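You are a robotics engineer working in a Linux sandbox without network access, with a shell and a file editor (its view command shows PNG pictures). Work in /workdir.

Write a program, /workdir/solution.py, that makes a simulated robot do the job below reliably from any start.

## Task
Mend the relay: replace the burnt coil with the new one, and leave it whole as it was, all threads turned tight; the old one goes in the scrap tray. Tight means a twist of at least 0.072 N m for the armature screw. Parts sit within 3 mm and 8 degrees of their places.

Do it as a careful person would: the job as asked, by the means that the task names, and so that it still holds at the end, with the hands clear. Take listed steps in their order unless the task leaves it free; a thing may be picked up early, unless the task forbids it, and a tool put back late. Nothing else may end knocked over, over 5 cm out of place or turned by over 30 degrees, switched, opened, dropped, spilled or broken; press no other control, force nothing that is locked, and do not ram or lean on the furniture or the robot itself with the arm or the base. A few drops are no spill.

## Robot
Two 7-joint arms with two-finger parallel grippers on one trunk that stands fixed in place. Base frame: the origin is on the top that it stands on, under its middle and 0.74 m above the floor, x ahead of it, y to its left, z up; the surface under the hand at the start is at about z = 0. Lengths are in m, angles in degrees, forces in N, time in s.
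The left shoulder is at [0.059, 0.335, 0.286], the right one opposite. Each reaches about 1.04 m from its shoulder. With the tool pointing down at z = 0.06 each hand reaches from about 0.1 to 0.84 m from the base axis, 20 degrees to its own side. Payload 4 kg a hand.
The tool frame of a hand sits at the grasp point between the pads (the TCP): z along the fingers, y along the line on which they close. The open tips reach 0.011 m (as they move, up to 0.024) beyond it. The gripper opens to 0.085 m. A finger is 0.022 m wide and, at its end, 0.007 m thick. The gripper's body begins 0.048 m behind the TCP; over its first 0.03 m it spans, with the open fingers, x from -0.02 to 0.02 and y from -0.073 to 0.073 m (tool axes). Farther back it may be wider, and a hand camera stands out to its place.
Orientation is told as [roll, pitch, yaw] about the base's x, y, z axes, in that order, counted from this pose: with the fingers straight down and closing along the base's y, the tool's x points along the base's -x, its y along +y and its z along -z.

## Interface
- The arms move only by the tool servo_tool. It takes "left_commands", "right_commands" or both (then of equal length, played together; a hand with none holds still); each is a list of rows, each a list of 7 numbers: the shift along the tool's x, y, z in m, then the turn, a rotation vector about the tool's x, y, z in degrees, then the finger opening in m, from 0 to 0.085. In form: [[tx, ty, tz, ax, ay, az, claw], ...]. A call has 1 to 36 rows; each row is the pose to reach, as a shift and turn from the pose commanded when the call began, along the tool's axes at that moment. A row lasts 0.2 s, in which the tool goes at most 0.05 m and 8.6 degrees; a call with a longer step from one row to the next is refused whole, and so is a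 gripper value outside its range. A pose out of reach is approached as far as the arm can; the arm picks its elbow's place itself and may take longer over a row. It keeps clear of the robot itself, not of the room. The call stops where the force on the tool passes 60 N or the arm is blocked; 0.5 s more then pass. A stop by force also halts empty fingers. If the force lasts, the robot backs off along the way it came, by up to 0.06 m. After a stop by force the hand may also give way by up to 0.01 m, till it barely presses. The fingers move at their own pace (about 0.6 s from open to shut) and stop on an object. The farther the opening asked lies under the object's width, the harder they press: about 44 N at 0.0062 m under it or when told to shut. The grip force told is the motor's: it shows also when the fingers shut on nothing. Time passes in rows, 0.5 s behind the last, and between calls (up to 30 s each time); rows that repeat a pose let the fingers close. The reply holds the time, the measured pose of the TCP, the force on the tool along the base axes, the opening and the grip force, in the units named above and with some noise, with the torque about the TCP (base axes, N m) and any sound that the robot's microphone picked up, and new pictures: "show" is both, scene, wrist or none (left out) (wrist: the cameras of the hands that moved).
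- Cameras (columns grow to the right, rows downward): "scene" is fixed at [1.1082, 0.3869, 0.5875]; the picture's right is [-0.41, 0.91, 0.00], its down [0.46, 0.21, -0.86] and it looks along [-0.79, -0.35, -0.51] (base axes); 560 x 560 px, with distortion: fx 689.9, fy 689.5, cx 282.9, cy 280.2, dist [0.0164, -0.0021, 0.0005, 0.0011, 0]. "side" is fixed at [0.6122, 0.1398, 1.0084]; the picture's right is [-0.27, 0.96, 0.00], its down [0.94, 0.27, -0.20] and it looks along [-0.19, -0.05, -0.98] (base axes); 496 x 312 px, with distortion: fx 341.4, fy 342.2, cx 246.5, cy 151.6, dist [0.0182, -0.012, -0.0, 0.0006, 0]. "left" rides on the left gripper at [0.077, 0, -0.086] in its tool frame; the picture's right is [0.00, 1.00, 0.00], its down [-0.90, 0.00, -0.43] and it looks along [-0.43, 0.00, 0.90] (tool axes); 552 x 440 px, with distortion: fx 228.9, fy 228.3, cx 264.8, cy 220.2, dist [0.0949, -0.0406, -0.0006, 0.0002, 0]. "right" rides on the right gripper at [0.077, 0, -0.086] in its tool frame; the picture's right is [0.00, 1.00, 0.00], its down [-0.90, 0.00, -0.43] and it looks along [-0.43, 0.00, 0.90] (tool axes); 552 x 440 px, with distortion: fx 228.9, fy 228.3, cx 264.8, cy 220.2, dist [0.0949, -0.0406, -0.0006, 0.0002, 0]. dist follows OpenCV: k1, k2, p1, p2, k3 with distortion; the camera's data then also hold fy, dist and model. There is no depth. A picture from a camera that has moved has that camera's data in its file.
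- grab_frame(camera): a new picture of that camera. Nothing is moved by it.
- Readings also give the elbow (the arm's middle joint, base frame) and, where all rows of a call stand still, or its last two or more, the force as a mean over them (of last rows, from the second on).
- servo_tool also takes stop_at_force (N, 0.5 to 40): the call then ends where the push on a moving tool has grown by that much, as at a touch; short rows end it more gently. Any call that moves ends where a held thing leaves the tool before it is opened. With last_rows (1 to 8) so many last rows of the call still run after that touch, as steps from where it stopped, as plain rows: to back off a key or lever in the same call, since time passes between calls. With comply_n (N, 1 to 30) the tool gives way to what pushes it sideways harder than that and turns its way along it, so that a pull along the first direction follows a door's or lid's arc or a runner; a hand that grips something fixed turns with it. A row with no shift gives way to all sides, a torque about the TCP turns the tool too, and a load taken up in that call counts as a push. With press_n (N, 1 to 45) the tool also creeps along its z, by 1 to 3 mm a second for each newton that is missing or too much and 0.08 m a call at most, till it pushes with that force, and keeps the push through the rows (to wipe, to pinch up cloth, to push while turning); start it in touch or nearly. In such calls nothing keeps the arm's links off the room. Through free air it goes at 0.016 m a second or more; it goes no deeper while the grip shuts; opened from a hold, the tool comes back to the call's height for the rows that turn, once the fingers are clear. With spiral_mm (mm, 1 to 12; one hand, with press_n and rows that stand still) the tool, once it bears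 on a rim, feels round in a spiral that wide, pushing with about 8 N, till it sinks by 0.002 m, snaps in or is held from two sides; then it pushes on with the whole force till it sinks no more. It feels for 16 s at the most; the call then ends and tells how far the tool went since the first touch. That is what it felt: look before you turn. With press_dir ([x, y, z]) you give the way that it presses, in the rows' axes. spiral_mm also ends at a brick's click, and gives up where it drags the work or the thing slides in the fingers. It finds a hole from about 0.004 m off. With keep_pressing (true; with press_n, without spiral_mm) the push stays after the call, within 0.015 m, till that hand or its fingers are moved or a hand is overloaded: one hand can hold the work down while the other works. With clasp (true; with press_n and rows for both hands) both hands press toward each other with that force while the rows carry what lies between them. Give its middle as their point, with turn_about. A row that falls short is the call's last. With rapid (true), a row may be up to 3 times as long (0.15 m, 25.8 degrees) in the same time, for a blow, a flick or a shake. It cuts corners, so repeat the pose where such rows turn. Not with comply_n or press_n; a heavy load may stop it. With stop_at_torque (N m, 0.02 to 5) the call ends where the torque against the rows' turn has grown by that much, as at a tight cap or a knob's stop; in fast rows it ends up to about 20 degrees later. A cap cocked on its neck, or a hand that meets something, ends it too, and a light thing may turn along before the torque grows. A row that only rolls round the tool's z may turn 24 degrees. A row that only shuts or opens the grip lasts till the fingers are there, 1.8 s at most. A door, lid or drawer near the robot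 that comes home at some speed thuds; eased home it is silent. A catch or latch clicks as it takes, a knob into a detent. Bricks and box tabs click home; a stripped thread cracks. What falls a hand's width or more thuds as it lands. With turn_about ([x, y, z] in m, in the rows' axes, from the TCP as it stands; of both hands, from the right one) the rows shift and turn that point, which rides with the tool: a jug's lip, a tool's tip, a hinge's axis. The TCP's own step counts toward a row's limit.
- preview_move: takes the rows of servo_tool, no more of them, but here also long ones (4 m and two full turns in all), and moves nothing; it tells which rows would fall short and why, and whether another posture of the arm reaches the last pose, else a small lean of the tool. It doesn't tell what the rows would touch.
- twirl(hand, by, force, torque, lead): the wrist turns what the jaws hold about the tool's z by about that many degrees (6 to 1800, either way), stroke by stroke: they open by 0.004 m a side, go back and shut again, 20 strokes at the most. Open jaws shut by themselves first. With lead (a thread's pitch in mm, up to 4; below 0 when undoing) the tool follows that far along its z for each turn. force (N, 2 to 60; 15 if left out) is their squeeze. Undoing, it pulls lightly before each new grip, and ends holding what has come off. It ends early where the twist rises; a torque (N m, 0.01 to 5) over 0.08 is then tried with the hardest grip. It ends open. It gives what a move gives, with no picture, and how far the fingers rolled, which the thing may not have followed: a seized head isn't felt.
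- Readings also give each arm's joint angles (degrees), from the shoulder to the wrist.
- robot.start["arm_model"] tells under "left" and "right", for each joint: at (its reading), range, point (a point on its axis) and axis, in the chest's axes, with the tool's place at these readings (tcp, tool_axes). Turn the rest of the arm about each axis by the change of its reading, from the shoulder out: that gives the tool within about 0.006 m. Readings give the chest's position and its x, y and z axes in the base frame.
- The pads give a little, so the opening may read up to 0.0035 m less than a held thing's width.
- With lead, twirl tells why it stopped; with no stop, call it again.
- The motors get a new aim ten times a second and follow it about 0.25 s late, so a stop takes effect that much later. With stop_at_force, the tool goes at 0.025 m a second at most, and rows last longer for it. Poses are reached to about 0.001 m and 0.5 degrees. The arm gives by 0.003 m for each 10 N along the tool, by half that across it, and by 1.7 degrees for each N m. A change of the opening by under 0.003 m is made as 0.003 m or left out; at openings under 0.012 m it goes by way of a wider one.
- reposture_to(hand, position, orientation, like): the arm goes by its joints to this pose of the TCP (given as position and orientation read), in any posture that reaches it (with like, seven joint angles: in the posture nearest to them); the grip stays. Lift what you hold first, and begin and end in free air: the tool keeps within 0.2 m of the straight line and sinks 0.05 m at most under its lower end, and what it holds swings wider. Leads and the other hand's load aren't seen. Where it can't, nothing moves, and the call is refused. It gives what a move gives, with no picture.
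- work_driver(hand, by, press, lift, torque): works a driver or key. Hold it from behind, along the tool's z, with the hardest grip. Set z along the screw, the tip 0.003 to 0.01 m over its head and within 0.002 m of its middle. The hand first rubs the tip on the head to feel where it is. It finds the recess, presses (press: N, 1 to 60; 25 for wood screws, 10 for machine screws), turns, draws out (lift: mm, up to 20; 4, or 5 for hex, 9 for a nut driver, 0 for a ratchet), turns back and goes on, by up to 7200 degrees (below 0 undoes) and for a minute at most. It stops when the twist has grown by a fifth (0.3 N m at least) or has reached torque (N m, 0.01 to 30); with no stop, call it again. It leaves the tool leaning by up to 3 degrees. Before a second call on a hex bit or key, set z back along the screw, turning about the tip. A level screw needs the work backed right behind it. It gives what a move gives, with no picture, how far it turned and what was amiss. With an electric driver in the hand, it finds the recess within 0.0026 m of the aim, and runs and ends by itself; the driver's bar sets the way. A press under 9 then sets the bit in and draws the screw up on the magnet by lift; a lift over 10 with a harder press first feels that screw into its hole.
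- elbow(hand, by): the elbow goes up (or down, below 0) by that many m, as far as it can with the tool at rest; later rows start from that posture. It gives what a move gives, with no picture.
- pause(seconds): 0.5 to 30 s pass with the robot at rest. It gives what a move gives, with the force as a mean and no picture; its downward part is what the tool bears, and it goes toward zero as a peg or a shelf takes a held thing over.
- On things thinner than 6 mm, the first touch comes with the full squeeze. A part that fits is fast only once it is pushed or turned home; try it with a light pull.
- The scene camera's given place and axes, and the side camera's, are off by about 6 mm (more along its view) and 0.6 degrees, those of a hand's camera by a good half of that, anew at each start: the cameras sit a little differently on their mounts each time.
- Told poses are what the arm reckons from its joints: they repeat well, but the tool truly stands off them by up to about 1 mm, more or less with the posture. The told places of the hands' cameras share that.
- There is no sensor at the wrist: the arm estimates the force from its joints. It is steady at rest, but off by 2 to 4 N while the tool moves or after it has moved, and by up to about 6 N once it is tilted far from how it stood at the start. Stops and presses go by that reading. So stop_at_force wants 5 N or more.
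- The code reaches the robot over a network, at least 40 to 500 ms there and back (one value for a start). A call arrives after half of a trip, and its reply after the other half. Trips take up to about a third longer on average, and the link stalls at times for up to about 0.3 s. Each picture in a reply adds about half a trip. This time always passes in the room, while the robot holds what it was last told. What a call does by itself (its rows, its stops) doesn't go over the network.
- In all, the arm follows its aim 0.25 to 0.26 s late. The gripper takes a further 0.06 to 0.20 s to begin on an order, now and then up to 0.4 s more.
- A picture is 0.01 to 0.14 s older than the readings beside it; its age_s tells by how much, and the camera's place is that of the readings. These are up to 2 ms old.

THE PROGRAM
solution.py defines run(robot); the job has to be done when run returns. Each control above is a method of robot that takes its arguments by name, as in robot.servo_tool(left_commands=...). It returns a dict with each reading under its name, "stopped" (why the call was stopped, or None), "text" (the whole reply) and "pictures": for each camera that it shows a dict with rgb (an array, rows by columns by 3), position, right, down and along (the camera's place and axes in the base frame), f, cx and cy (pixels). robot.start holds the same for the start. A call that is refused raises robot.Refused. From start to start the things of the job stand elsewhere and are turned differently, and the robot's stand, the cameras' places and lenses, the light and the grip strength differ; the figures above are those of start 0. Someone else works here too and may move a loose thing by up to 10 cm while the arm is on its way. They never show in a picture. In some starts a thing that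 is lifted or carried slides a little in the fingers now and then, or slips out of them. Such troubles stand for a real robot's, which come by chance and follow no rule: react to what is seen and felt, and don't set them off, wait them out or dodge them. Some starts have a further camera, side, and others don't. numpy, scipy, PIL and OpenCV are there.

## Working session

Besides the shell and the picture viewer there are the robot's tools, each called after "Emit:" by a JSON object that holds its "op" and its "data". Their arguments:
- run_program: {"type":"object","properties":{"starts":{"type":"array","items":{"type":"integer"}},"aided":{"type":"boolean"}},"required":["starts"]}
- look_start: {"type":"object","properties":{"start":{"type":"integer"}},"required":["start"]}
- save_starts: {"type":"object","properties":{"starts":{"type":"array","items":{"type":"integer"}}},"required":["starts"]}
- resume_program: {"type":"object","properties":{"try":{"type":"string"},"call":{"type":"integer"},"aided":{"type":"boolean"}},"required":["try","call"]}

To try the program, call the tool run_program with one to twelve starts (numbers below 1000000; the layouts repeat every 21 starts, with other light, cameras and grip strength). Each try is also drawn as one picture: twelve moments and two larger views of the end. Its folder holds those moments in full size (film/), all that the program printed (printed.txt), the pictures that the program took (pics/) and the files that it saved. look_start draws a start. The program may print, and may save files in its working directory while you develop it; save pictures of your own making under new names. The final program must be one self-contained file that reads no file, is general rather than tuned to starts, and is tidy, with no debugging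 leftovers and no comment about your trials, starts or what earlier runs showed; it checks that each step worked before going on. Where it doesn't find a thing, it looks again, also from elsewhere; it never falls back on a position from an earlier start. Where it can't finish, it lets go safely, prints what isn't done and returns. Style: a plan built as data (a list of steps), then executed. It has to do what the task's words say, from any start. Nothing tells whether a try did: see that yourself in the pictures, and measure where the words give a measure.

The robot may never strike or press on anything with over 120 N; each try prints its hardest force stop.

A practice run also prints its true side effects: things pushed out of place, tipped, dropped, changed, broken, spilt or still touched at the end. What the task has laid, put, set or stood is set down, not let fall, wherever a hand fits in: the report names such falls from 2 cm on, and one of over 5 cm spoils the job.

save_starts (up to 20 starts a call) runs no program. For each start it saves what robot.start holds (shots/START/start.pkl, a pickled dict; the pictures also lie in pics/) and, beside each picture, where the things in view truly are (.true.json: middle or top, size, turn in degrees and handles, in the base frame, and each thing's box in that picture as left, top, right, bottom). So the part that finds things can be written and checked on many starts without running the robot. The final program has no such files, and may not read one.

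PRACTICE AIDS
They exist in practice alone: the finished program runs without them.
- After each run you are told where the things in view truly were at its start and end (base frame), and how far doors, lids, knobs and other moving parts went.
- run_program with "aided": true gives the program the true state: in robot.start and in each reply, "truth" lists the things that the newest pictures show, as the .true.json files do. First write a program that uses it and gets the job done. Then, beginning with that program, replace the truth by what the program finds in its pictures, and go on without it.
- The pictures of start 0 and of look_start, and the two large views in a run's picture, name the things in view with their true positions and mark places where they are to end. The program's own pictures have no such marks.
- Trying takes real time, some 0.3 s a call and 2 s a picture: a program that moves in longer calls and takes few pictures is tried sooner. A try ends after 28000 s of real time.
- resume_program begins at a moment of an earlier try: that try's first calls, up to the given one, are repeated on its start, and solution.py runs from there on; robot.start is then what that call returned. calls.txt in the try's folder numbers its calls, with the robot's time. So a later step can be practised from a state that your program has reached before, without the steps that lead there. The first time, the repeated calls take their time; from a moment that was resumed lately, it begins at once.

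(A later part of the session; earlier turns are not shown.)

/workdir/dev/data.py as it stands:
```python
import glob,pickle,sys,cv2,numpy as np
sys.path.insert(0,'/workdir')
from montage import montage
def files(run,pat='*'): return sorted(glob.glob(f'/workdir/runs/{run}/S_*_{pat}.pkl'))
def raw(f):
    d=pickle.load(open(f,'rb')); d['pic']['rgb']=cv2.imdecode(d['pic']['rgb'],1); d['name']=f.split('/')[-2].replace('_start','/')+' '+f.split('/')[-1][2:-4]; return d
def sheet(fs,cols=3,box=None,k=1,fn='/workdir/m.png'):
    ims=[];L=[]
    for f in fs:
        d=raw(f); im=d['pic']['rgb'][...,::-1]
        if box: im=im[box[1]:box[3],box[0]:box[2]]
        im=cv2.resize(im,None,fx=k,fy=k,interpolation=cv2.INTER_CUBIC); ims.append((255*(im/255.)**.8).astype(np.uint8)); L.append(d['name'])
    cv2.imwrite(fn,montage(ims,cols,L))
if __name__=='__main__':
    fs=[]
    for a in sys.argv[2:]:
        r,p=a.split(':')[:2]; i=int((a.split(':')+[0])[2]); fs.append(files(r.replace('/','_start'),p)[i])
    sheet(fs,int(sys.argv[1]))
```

```bash
cd /workdir && grep -n "TROUBLE" runs/032_start45/log.txt | cut -c1-120 | tail -5; c=$(grep "TROUBLE Slipped the armature" runs/032_start45/log.txt | head -1 | sed 's/^\[\([0-9]*\).*/\1/'); W=150 ./lg 032/45 $((c-3)) | head -70
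```

```text
127:[266 t704] TROUBLE Slipped the armature slipped from the left hand ['set_aside:1356', 'set_down:1276', 'bring:1221',
152:[302 t827] TROUBLE Stuck the armature is nowhere to be seen ['set_aside:1355', 'lift:1332', 'find:1053']
[263 t699] INHAND relay armature left [6.26 0.62 19.41] belief [5.47 0. 19.15] yaw -180.0 tilt 0 z 0.096
[265 t702] spot armature [416.11 169.71 0.27] 0
[266 t704] SLIDE relay armature left [23.5 64.83 124.27] belief [5.47 0. 19.15] yaw -39.0 tilt 180 z 0.007
[266 t704] SCREW [0.368, 0.145, 0.008] tilt 146
[266 t704] TEXT ['heard: thud']
[266 t704] STOPPED stopped in row 6 (left hand): the held thing left the tool; the commanded pose is now the measured one
[266 t704] TROUBLE Slipped the armature slipped from the left hand ['set_aside:1356', 'set_down:1276', 'bring:1221', 'hover:1212', 'carry:1208', 'move
[266 t704] == recover
[267 t706] AT relay armature [0.491, 0.165, 0.007] yaw -39.0 tilt 180
[268 t708] == set_aside
[270 t718] search armature 048_find 0.15 [565.22 54.43 83.57] err [74.22 -110.57 76.57] yaw 39.4 tilt 0/180
[272 t724] match armature lost 049_find 0.33 d [-0.08 0.65 0.] err [11.74 12.98 4.34] yaw -16.4 tilt 90/180
[272 t724] search armature 049_find 0.28 [502.74 177.98 11.34] err [11.74 12.98 4.34] yaw -16.4 tilt 90/180
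[274 t734] match armature lost 050_find 0.40 d [2.28 -5.72 4.] err [-8.39 -23.82 8.47] yaw 22.6 tilt 96/180
[274 t734] search armature 050_find 0.34 [482.61 141.18 15.47] err [-8.39 -23.82 8.47] yaw 22.6 tilt 96/180
[276 t742] match armature lost 051_find 0.58 d [-0.04 -0.01 0.] err [41.04 -378.77 -0.43] yaw 60.4 tilt 0/180
[276 t742] match armature lost 051_find 0.56 d [-2.05 7.21 8.] err [31.53 -347.52 12.47] yaw 58.4 tilt 90/180
[276 t742] match armature lost 051_find 0.57 d [-0.29 0.49 0.] err [39.42 -374.7 4.47] yaw 56.5 tilt 90/180
[276 t742] search armature 051_find 0.58 [532.04 -213.77 6.57] err [41.04 -378.77 -0.43] yaw 60.4 tilt 0/180
[279 t751] match armature lost 052_find 0.00 d [0. 0. 0.] err [41.04 -378.77 -0.43] yaw 60.4 tilt 0/180
[283 t760] match armature lost 053_find 0.07 d [-6.52 23.66 8.] err [34.52 -355.11 7.57] yaw 58.2 tilt 0/180
[286 t772] match armature lost 054_find 0.44 d [0.02 -0.33 0.] err [73.6 -371.14 -0.43] yaw -33.1 tilt 0/180
[286 t772] match armature lost 054_find 0.42 d [-0.41 0.1 0.] err [80.68 -380.92 4.47] yaw 39.3 tilt 90/180
[286 t772] match armature lost 054_find 0.57 d [-4.5 5.22 0.] err [66.22 -375.52 4.47] yaw 53.6 tilt 90/180
[286 t772] search armature 054_find 0.48 [557.22 -210.52 11.47] err [66.22 -375.52 4.47] yaw 53.6 tilt 90/180
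[289 t784] match armature lost 055_find 0.00 d [0. 0. 0.] err [66.22 -375.52 4.47] yaw 53.6 tilt 90/180
[293 t793] match armature lost 056_find 0.05 d [3.21 9.74 0.] err [69.43 -365.78 4.47] yaw 72.7 tilt 90/180
[296 t805] search armature 057_find 0.15 [827.93 -121.51 11.47] err [336.93 -286.51 4.47] yaw 18.5 tilt 90/180
[298 t811] search armature 058_find 0.00 [536.7 54.3 83.57] err [45.7 -110.7 76.57] yaw 39.1 tilt 0/180
[300 t815] search armature 059_find 0.11 [540.03 76.89 83.57] err [49.03 -88.11 76.57] yaw 37.7 tilt 0/180
[302 t827] search armature 060_find 0.11 [550.46 73.8 83.57] err [59.46 -91.2 76.57] yaw 39.7 tilt 0/180
[302 t827] TROUBLE Stuck the armature is nowhere to be seen ['set_aside:1355', 'lift:1332', 'find:1053']
[302 t827] == recover
[302 t827] END {'coil': ([0.501, 0.241, 0.021], -134.0, 0), 'relay armature': ([0.491, 0.165, 0.007], -39.0, 180), 'armature screw': ([0.365, 0.14, 0.
```

```bash
cd /workdir && W=175 ./lg 032/61 632 850 | grep -v "INHAND\|recover" | head -130
```

```text
[635 t1809] match new coil parked 111_pick 0.79 d [0.23 0.19 0.] err [-0.98 -0.24 -0.09] yaw -1.1 tilt 0/0
[636 t1811] close left True 0.036 [-0.8, -0.9, 2.0] [0.0, 0.0, 133.3] q [9. 40. -1. 110. 2. 30. 36.]
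[638 t1816] SLIDE coil left [-15.01 -9.38 67.9] belief [-0.4 0. 5.09] yaw 56.0 tilt 0 z 0.021
[638 t1816] STOPPED stopped in row 10 (left hand): the held thing left the tool; the commanded pose is now the measured one
[638 t1816] TROUBLE Slipped the new coil slipped from the left hand ['fit_coil:1436', 'bring:1221', 'hover:1212', 'carry:1208', 'move:246', 'play:238', 'send:207', 'check_hold
[639 t1818] AT coil [0.483, 0.181, 0.021] yaw 56.0 tilt 0
[640 t1821] == fit_coil
[642 t1824] match new coil lost 112_find 0.68 d [0.04 0.01 0.] err [0.12 -0.34 -0.09] yaw -11.2 tilt 0/0
[642 t1824] match new coil lost 112_find 0.38 d [-0.14 -0.02 0.] err [-3.02 -3.75 -3.2] yaw -5.0 tilt 90/0
[642 t1824] match new coil lost 112_find 0.60 d [1.65 -1.31 0.01] err [-5.84 2. -0.09] yaw 1.6 tilt 180/0
[642 t1824] search new coil 112_find 0.68 [483.12 180.66 20.91] err [0.12 -0.34 -0.09] yaw -11.2 tilt 0/0
[645 t1835] match new coil lost 113_find 0.71 d [-0.05 0.18 0.] err [0.07 -0.17 -0.09] yaw -0.1 tilt 0/0
[649 t1843] match new coil loose 114_pick 0.62 d [-0.15 -0.09 0.] err [-0.09 -0.26 -0.09] yaw -0.2 tilt 0/0
[650 t1849] match new coil loose 115_pick 0.69 d [-0.09 0.4 0.] err [-0.18 0.14 -0.09] yaw 1.0 tilt 0/0
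[655 t1860] match new coil loose 116_pick 0.79 d [-0.21 0.08 0.] err [-0.39 0.22 -0.09] yaw 0.7 tilt 0/0
[656 t1864] close left True 0.0344 [0.4, -0.3, 2.2] [0.1, 0.0, 160.2] q [19. 40. -0. 106. 0. 34. 0.]
[658 t1868] spot new coil [480. 259.68 0.] 45
[665 t1884] lower new coil -0.2 [480.3 259.6] q [6. 38. -4. 110. 5. 32. 18.] err [-0.77 -0.36 -0.29] yaw 1.0 tilt 0/0
[666 t1886] AT coil [0.481, 0.26, 0.021] yaw 44.0 tilt 0
[668 t1889] match new coil parked 119_release 0.69 d [0.71 -0.47 0.] err [-0.29 -0.79 -0.09] yaw -0.5 tilt 0/0
[672 t1898] match new coil parked 120_ready_coil 0.63 d [0.84 1.71 0.] err [0.55 0.92 -0.09] yaw -0.3 tilt 0/0
[672 t1898] tabs 120_ready_coil 0.271 true side 0
[676 t1909] match new coil parked 121_ready_coil 0.80 d [-0.26 -2.23 0.] err [0.29 -1.31 -0.09] yaw 0.5 tilt 0/0
[676 t1909] tabs 121_ready_coil 0.356 true side 90
[681 t1924] match new coil parked 122_pick 0.65 d [-0.85 0.23 0.] err [-0.57 -1.08 -0.09] yaw 0.7 tilt 0/0
[682 t1930] match new coil parked 123_pick 0.74 d [-0.07 0.16 0.] err [-0.63 -0.93 -0.09] yaw 4.1 tilt 0/0
[688 t1941] match new coil parked 124_pick 0.78 d [0.12 -0.21 0.] err [-0.51 -1.14 -0.09] yaw 0.4 tilt 0/0
[689 t1943] close left True 0.036 [0.4, -1.7, 2.9] [0.0, 0.1, -131.9] q [10. 40. 1. 110. -2. 30. -56.]
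[691 t1950] SLIDE coil left [0.4 -0.8 8.7] belief [-0.45 0. 4.79] yaw 0.0 tilt 1 z 0.123
[698 t1965] lower new coil 4.2 [506. 69.8] q [24. 44. -10. 90. 10. 46. -38.] err [-0.45 -0.2 3.11] yaw 0.2 tilt 0/1
[699 t1983] TEXT ['the left tool went since the first touch: [-0.0011, -0.0006, -0.0003]']
[699 t1983] press 8 {'spiral_mm': 4} [504.9 69.4 61.3] [1.2, -0.4, 9.8]
[700 t1984] press 12 {} [504.9 69.4 61.3] [0.7, 0.0, 11.8]
[700 t1984] TROUBLE Retry the new coil does not go into its socket ['fit_coil:1443']
[701 t1986] REVIEW new coil 126_review_hold [-2.94 0.26 3.86] [-0.07 -5.44 -0.02] err [-4.45 -0.82 -0.4] yaw -0.2 tilt 5/0
[701 t1986] spot new coil [480. 259.68 0.] 45
[702 t1991] SLIDE coil left [55.17 6.62 43.53] belief [-3.39 0.26 8.65] yaw -165.0 tilt 90 z 0.018
[702 t1991] STOPPED stopped in row 18 (left hand): the held thing left the tool; the commanded pose is now the measured one
[703 t1993] AT coil [0.532, 0.164, 0.018] yaw 176.0 tilt 90
[704 t1996] == fit_coil
[707 t2001] match new coil lost 127_find 0.43 d [-1.27 0.49 4.] err [-1.1 -0.94 6.91] yaw 4.1 tilt 14/90
[707 t2001] match new coil lost 127_find 0.74 d [2.64 -0.25 8.] err [12.73 -1.19 7.8] yaw -0.2 tilt 90/90
[707 t2001] match new coil lost 127_find 0.64 d [7.21 -2.64 4.01] err [7.54 -0.38 6.91] yaw 4.9 tilt 166/90
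[707 t2001] search new coil 127_find 0.63 [544.73 162.81 25.8] err [12.73 -1.19 7.8] yaw -0.2 tilt 90/90
[710 t2011] match new coil lost 128_find 0.69 d [-1.52 -1.16 -4.] err [11.22 -2.35 3.8] yaw 3.6 tilt 89/90
[714 t2021] match new coil loose 129_pick 0.54 d [-12.54 2.19 4.02] err [-1.32 -0.16 7.83] yaw 3.4 tilt 90/90
[715 t2027] match new coil loose 130_pick 0.49 d [-0.57 1.28 -0.02] err [-1.89 1.12 7.8] yaw 9.2 tilt 90/90
[718 t2035] match new coil loose 131_pick 0.55 d [-0.7 -2.36 -4.] err [-2.6 -1.24 3.8] yaw -5.0 tilt 76/90
[718 t2035] TROUBLE Retry the new coil has shifted ['fit_coil:1433', 'ready_coil:1365', 'set_aside:1355', 'lift:1334', 'pick:1183']
[719 t2039] == fit_coil
[723 t2045] match new coil loose 132_pick 0.52 d [1.21 1.49 4.03] err [-1.38 0.25 7.83] yaw -3.1 tilt 90/90
[724 t2051] match new coil loose 133_pick 0.49 d [-1.24 1.97 -0.03] err [-2.62 2.22 7.8] yaw 3.8 tilt 90/90
[730 t2064] match new coil loose 134_pick 0.51 d [0.93 -3.14 -4.] err [-1.69 -0.92 3.8] yaw -6.2 tilt 76/90
[730 t2064] TROUBLE Retry the new coil has shifted ['fit_coil:1433', 'ready_coil:1365', 'set_aside:1355', 'lift:1334', 'pick:1183']
[731 t2068] == fit_coil
[735 t2074] match new coil loose 135_pick 0.53 d [8.01 0.42 -3.97] err [6.32 -0.5 -0.17] yaw 0.2 tilt 90/90
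[736 t2080] match new coil loose 136_pick 0.48 d [1.16 0.06 -0.03] err [7.48 -0.44 -0.2] yaw -0.3 tilt 90/90
[742 t2092] match new coil loose 137_pick 0.49 d [-10.22 1.44 4.] err [-2.75 1.01 3.8] yaw -38.6 tilt 81/90
[742 t2092] TROUBLE Retry the new coil has shifted ['fit_coil:1433', 'ready_coil:1365', 'set_aside:1355', 'lift:1334', 'pick:1183']
[743 t2097] == fit_coil
[747 t2103] match new coil loose 138_pick 0.56 d [1.3 -0.49 4.03] err [-1.45 0.51 7.84] yaw -39.2 tilt 90/90
[748 t2109] match new coil loose 139_pick 0.50 d [-1.92 -1.31 -0.03] err [-3.37 -0.8 7.8] yaw 45.0 tilt 90/90
[754 t2121] match new coil loose 140_pick 0.52 d [-2.1 -0.64 -4.] err [-5.47 -1.44 3.8] yaw -5.8 tilt 76/90
[754 t2121] TROUBLE Retry the new coil has shifted ['fit_coil:1433', 'ready_coil:1365', 'set_aside:1355', 'lift:1334', 'pick:1183']
[755 t2125] == fit_coil
[759 t2136] match new coil loose 141_pick 0.51 d [11.84 -0.83 -3.97] err [6.37 -2.27 -0.17] yaw 2.9 tilt 90/90
[760 t2143] match new coil loose 142_pick 0.48 d [4.11 1.38 -0.03] err [10.47 -0.89 -0.2] yaw 15.0 tilt 90/90
[766 t2156] match new coil loose 143_pick 0.38 d [1.37 -0.73 0.] err [11.84 -1.62 -0.2] yaw 3.7 tilt 90/90
[766 t2156] match new coil loose 143_pick 0.26 d [-3.7 0.42 0.] err [23.49 -3.2 2.91] yaw -2.4 tilt 0/90
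[766 t2156] match new coil loose 143_pick 0.44 d [-39.25 10.13 8.] err [12.99 5.19 7.8] yaw 10.6 tilt 90/90
[766 t2156] search new coil 143_pick 0.37 [544.99 169.19 25.8] err [12.99 5.19 7.8] yaw 10.6 tilt 90/90
[767 t2169] close left True 0.036 [0.0, 0.2, 1.3] [-0.3, -30.0, 3.4] q [48. 44. 26. 125. 6. -11. 138.]
[769 t2172] REVIEW new coil 144_review_hold [6.2 -0.04 10.2] [0.02 33.04 0.03] err [10.47 0.94 -12.13] yaw 21.1 tilt 57/90
[769 t2172] spot new coil [480. 259.68 0.] -135
[776 t2193] lower new coil -9.2 [485.2 265.] q [-8. 51. -7. 90. -14. 61. 146.] err [-3.04 -2.11 -15.31] yaw 0.2 tilt 0/147
[779 t2199] match new coil parked 146_release 0.20 d [7.04 10.01 0.] err [4.04 7.68 -6.09] yaw -1.1 tilt 0/147
[779 t2199] search new coil 146_release 0.16 [487.86 109.72 20.91] err [4.86 -152.28 -6.09] yaw -44.6 tilt 0/147
[779 t2199] TROUBLE Retry the new coil is not where it was ['fit_coil:1433', 'ready_coil:1365', 'set_aside:1356', 'set_down:1280', 'follow:1069']
[780 t2202] == fit_coil
[782 t2212] match new coil lost 147_find 0.48 d [-0.35 0.1 0.] err [15.78 13.12 -6.09] yaw 23.6 tilt 0/147
[782 t2212] match new coil lost 147_find 0.33 d [-0.23 0.12 0.] err [12.9 11.53 -9.2] yaw 1.2 tilt 90/147
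[782 t2212] match new coil lost 147_find 0.62 d [2.79 -0.87 8.01] err [15.32 12.95 1.91] yaw 2.3 tilt 180/147
[782 t2212] search new coil 147_find 0.52 [498.32 274.95 28.91] err [15.32 12.95 1.91] yaw 2.3 tilt 180/147
[785 t2223] match new coil lost 148_find 0.73 d [-1.16 -0.57 -0.74] err [14.16 12.38 1.17] yaw -1.6 tilt 178/147
[789 t2234] match new coil loose 149_pick 0.82 d [0.12 0.63 -6.55] err [14.28 13.01 -5.38] yaw -2.3 tilt 177/147
[790 t2241] match new coil loose 150_pick 0.86 d [-0.33 0.29 -0.71] err [13.95 13.3 -6.09] yaw -2.6 tilt 180/147
[796 t2253] match new coil loose 151_pick 0.73 d [0.89 -0.73 0.] err [14.84 12.58 -6.09] yaw 1.2 tilt 180/147
[797 t2257] AT coil [0.496, 0.276, 0.021] yaw -138.0 tilt 180
[797 t2257] close left True 0.0356 [0.9, -1.2, 1.5] [0.5, -30.1, -47.7] q [-20. 42. -11. 129. -108. 19. -13.]
[799 t2261] spot new coil [474.78 244.9 17.8] -135
[806 t2281] lower new coil -1.4 [464.9 256.8] q [37. 81. 40. 54. -10. 107. -139.] err [-1.09 -0.18 -2.66] yaw -0.9 tilt 90/90
[807 t2283] AT coil [0.462, 0.259, 0.018] yaw -132.0 tilt 92
[809 t2286] MOVED relay cover [0.627, 0.272, 0.036] yaw -178.0 tilt 0
[809 t2286] TEXT ['left hand out of reach, approached as far as the arm can: row 1 (row 1: joint 6 at its end (1 is at the shoulder); short by 0.019 m and 0.0 degrees)']
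[810 t2287] TEXT ['left hand out of reach, approached as far as the arm can: row 1 (row 1: joint 6 at its end (1 is at the shoulder); short by 0.019 m and 0.0 degrees)']
[810 t2287] TROUBLE Retry the left hand fell short of its goal ['fit_coil:1433', 'ready_coil:1365', 'set_aside:1356', 'set_down:1280', 'release:1230', 'look:357', 'move:250']
[811 t2289] TEXT ['left hand out of reach, approached as far as the arm can: row 1 (row 1: joint 6 at its end (1 is at the shoulder); short by 0.01 m and 0.0 degrees)']
[811 t2289] == fit_coil
[812 t2290] TEXT ['left hand out of reach, approached as far as the arm can: row 1 (row 1: joint 6 at its end (1 is at the shoulder); short by 0.012 m and 1.0 degrees)']
[815 t2298] match new coil loose 154_pick 0.75 d [2.01 -0.98 0.] err [0.01 -0.3 -0.2] yaw -0.1 tilt 90/92
[816 t2304] match new coil loose 155_pick 0.78 d [0.78 -0.5 0.] err [0.79 -0.8 -0.2] yaw 0.3 tilt 90/92
[822 t2317] match new coil loose 156_pick 0.81 d [0.16 0.05 0.] err [0.95 -0.75 -0.2] yaw 0.8 tilt 90/92
[823 t2320] close left True 0.0356 [1.1, -0.3, 1.4] [-0.1, -29.9, -41.4] q [-7. 40. 2. 139. -127. 30. -4.]
[825 t2324] spot new coil [460. 279.68 0.] -135
[830 t2340] lower new coil -0.9 [467. 273.5] q [11. 79. -30. 54. -139. -115. 4.] err [-0.34 -0.14 -1.91] yaw -0.2 tilt 0/2
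[831 t2342] AT coil [0.461, 0.28, 0.021] yaw -134.0 tilt 0
[833 t2345] TEXT ['left hand out of reach, approached as far as the arm can: row 1 (row 1: joint 5, 6 at its end (1 is at the shoulder); short by 0.01 m and 0.0 degrees)']
[834 t2347] TEXT ['left hand out of reach, approached as far as the arm can: row 1 (row 1: joint 5, 6 at its end (1 is at the shoulder); short by 0.028 m and 0.0 degrees)']
[834 t2347] TROUBLE Retry the left hand fell short of its goal ['fit_coil:1433', 'ready_coil:1365', 'set_aside:1356', 'set_down:1280', 'release:1230', 'look:357', 'move:250']
[835 t2348] TEXT ['left hand out of reach, approached as far as the arm can: row 1 (row 1: joint 5, 6 at its end (1 is at the shoulder); short by 0.009 m and 0.0 degrees)']
[835 t2348] == fit_coil
[836 t2349] TEXT ['left hand out of reach, approached as far as the arm can: row 2 (row 2: joint 5, 6 at its end (1 is at the shoulder); short by 0.034 m and 0.0 degrees)']
[837 t2366] MOVED relay cover [0.672, 0.267, 0.036] yaw 162.0 tilt 0
[839 t2368] match new coil parked 159_ready_coil 0.70 d [-0.58 -2. 0.] err [-1.58 -2.32 -0.09] yaw -1.0 tilt 0/0
[839 t2368] tabs 159_ready_coil 0.012 true side 1
[843 t2377] match new coil parked 160_ready_coil 0.69 d [1.11 2.95 0.] err [-0.47 0.63 -0.09] yaw -0.0 tilt 0/0
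[843 t2377] tabs 160_ready_coil 0.924 true side 90
[848 t2388] match new coil parked 161_pick 0.65 d [0.2 -0.93 0.] err [-0.28 -0.3 -0.09] yaw -0.5 tilt 0/0
[849 t2394] match new coil parked 162_pick 0.69 d [0.26 0.16 0.] err [-0.02 -0.14 -0.09] yaw 0.0 tilt 0/0
```

```bash
cd /workdir && cat crop.py | head -40; sed -n 1,60p dev/lab.py
```

```text
# crop.py COLS HALF_MM run/start:n:thing ...   crops around a thing's true centre
from lab2 import *
items=[]
for a in sys.argv[3:]:
    r,n,w=a.split(':'); v,b=load(r,int(n)); w={'s':'armature screw','a':ARM,'d':DRV,'c':COV,'n':NEW,'o':OLD}.get(w)
    if w is None: items.append((v,[],[0,0,552,440])); continue
    c=tc(v,w); u=v.project(c); h=float(sys.argv[2])/1000/pixel_size(v,c)
    items.append((v,[],[int(max(0,u[0]-h)),int(max(0,u[1]-h)),int(u[0]+h),int(u[1]+h)]))
show(items,int(sys.argv[1]),W=int(os.environ.get('W',400)))
import sys,glob,pickle,time,os
sys.path.insert(0,'/workdir/dev')
from data import *
for m in os.environ.get('MODS','geom shape view parts find').split():
    exec(compile(open(f'/workdir/dev/m_{m}.py').read(),f'/workdir/dev/m_{m}.py','exec'))
np.set_printoptions(precision=2,suppress=True,linewidth=200)
NOM=frame((.077,0,-.086),Rotation.from_matrix(np.array([[0,1,0],[-.903,0,-.43],[-.43,0,.903]]).T).as_matrix())
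class FH:
    def __init__(s,side): s.side=side; s.mount=NOM.copy(); s.balance=None
class Run:
    def __init__(s,name,cal=True):
        s.name=name.replace('/','_start'); s.h={k:FH(k) for k in('left','right')}; s.relay={}
        f=f'/workdir/runs/{s.name}/cal.pkl'
        if cal and os.path.exists(f):
            for k,(M,P) in pickle.load(open(f,'rb')).items(): s.h[k].mount=M; s.relay[k]=P
    def views(s,pat): return [s.load(f) for f in files(s.name,pat)]
    def view(s,pat,i=0): return s.load(files(s.name,pat)[i])
    def load(s,f):
        d=raw(f); h=s.h[d['side']]; L=d['last']; h.pose=frame(L[h.side+'_position'],facing(*L[h.side+'_orientation'])); h.width=L[h.side+'_gripper_width']
        v=View(d['pic'],h); v.truth=d.get("truth"); v.width=h.width; v.last=L; v.name=d['name']; v.poses={k:frame(L[k+'_position'],facing(*L[k+'_orientation'])) for k in s.h}; v.extra=d; return v
def show(items,cols=3,W=560,fn='/workdir/m.png',dot=18,gamma=.75):
    ims=[];L=[]
    for v,uvs,box in items:
        if box is None:
            a=np.vstack(uvs); a=np.clip(a,0,v.size); c=(a.min(0)+a.max(0))/2; r=(a.max(0)-a.min(0)).max()/2+10
            box=[int(max(0,c[0]-r)),int(max(0,c[1]-r)),int(c[0]+r),int(c[1]+r)]
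        x0,y0,x1,y1=box; im=v.rgb[y0:y1,x0:x1,::-1]; k=W/max(im.shape[:2])
        im=cv2.resize(im,None,fx=k,fy=k,interpolation=cv2.INTER_CUBIC); im=(255*(np.clip(im,0,255)/255.)**gamma).astype(np.uint8).copy()
        for uv,col in zip(uvs,[(0,255,0),(255,0,255),(255,255,0),(0,0,255)]):
            for u in uv: cv2.circle(im,(int(((u[0]-x0+.5)*k-.5)*16),int(((u[1]-y0+.5)*k-.5)*16)),dot,col,-1,cv2.LINE_AA,4)
        ims.append(im);L.append(v.name)
    cv2.imwrite(fn,montage(ims,cols,L))
def ov(v,sol,P,sp=3,others=()): return v.project(apply(P,v.outline(sol,P,sp,others)[0]))
def tc(v,n): return vec(*v.truth[n]['centre'])
DRV,COV,ARM,OLD,NEW='cross screwdriver','relay cover','relay armature','burnt coil','coil'
R21=[f'021/{n}' for n in(0,2,4,9,11,15,16,17)]
def joint(groups,geo0,gsig,reaches=(3,2.5,2,1.5,1.5,1.5),faint=1.,gap=.003):
    """groups: list of (sig, fn(g,x)->[(view,solids,pose,others)]); returns geometry and per-group parameters"""
    names=list(geo0); g0=np.array([geo0[k] for k in names],float); g=g0.copy(); gs=np.array([gsig.get(k,gsig.get('*',1)) for k in names],float)
    X=[np.zeros(len(s)) for s,_ in groups]; ng=len(g)
    class G:
        def __init__(s,g): s.__dict__.update(zip(names,g))
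    def pts(v,sol,P,eye):
        E=[s.edges(eye,gap) for s in sol]; return np.vstack([e[0] for e in E]),np.vstack([e[1] for e in E])
    for reach in reaches:
        B=[]
        for (sig,fn),x in zip(groups,X):
            sig=np.array(sig,float); K=[]; r=[]; st=[]
            for v,sol,P,oth in fn(G(g),x):
                eye=apply(inv(P),v.pose[:3,3]); p,t=pts(v,sol,P,eye); uv=v.project(apply(P,p)); a=v.project(apply(P,p+1e-3*t))-uv; l=np.linalg.norm(a,axis=1)
                if oth is None: ok=l>.2
                else: ok=v.visible(sol,P,p,oth)&(l>.25)
                n=a[ok,::-1]*(1,-1)/l[ok,None]; K.append((ok,uv[ok],n,eye))
                if ok.any(): o,s_=v.nearest_edges(uv[ok],n,reach); r.append(o); st.append(s_)
            r=np.concatenate(r); st=np.concatenate(st); J=[]
            for i in range(ng+len(x)):
                for h in(1e-3,-1e-3):
                    gg=g.copy(); xx=x.copy()
                    if i<ng: gg[i]+=h*gs[i]
                    else: xx[i-ng]+=h*sig[i-ng]
```

```bash
cd /workdir && W=360 ./py crop.py 4 45 032/61:126:n 032/61:127:n 032/61:129:n 032/61:131:n 032/61:137:n 032/61:144:n 032/61:154:n 032/61:156:n
```

```text
(no output)
```

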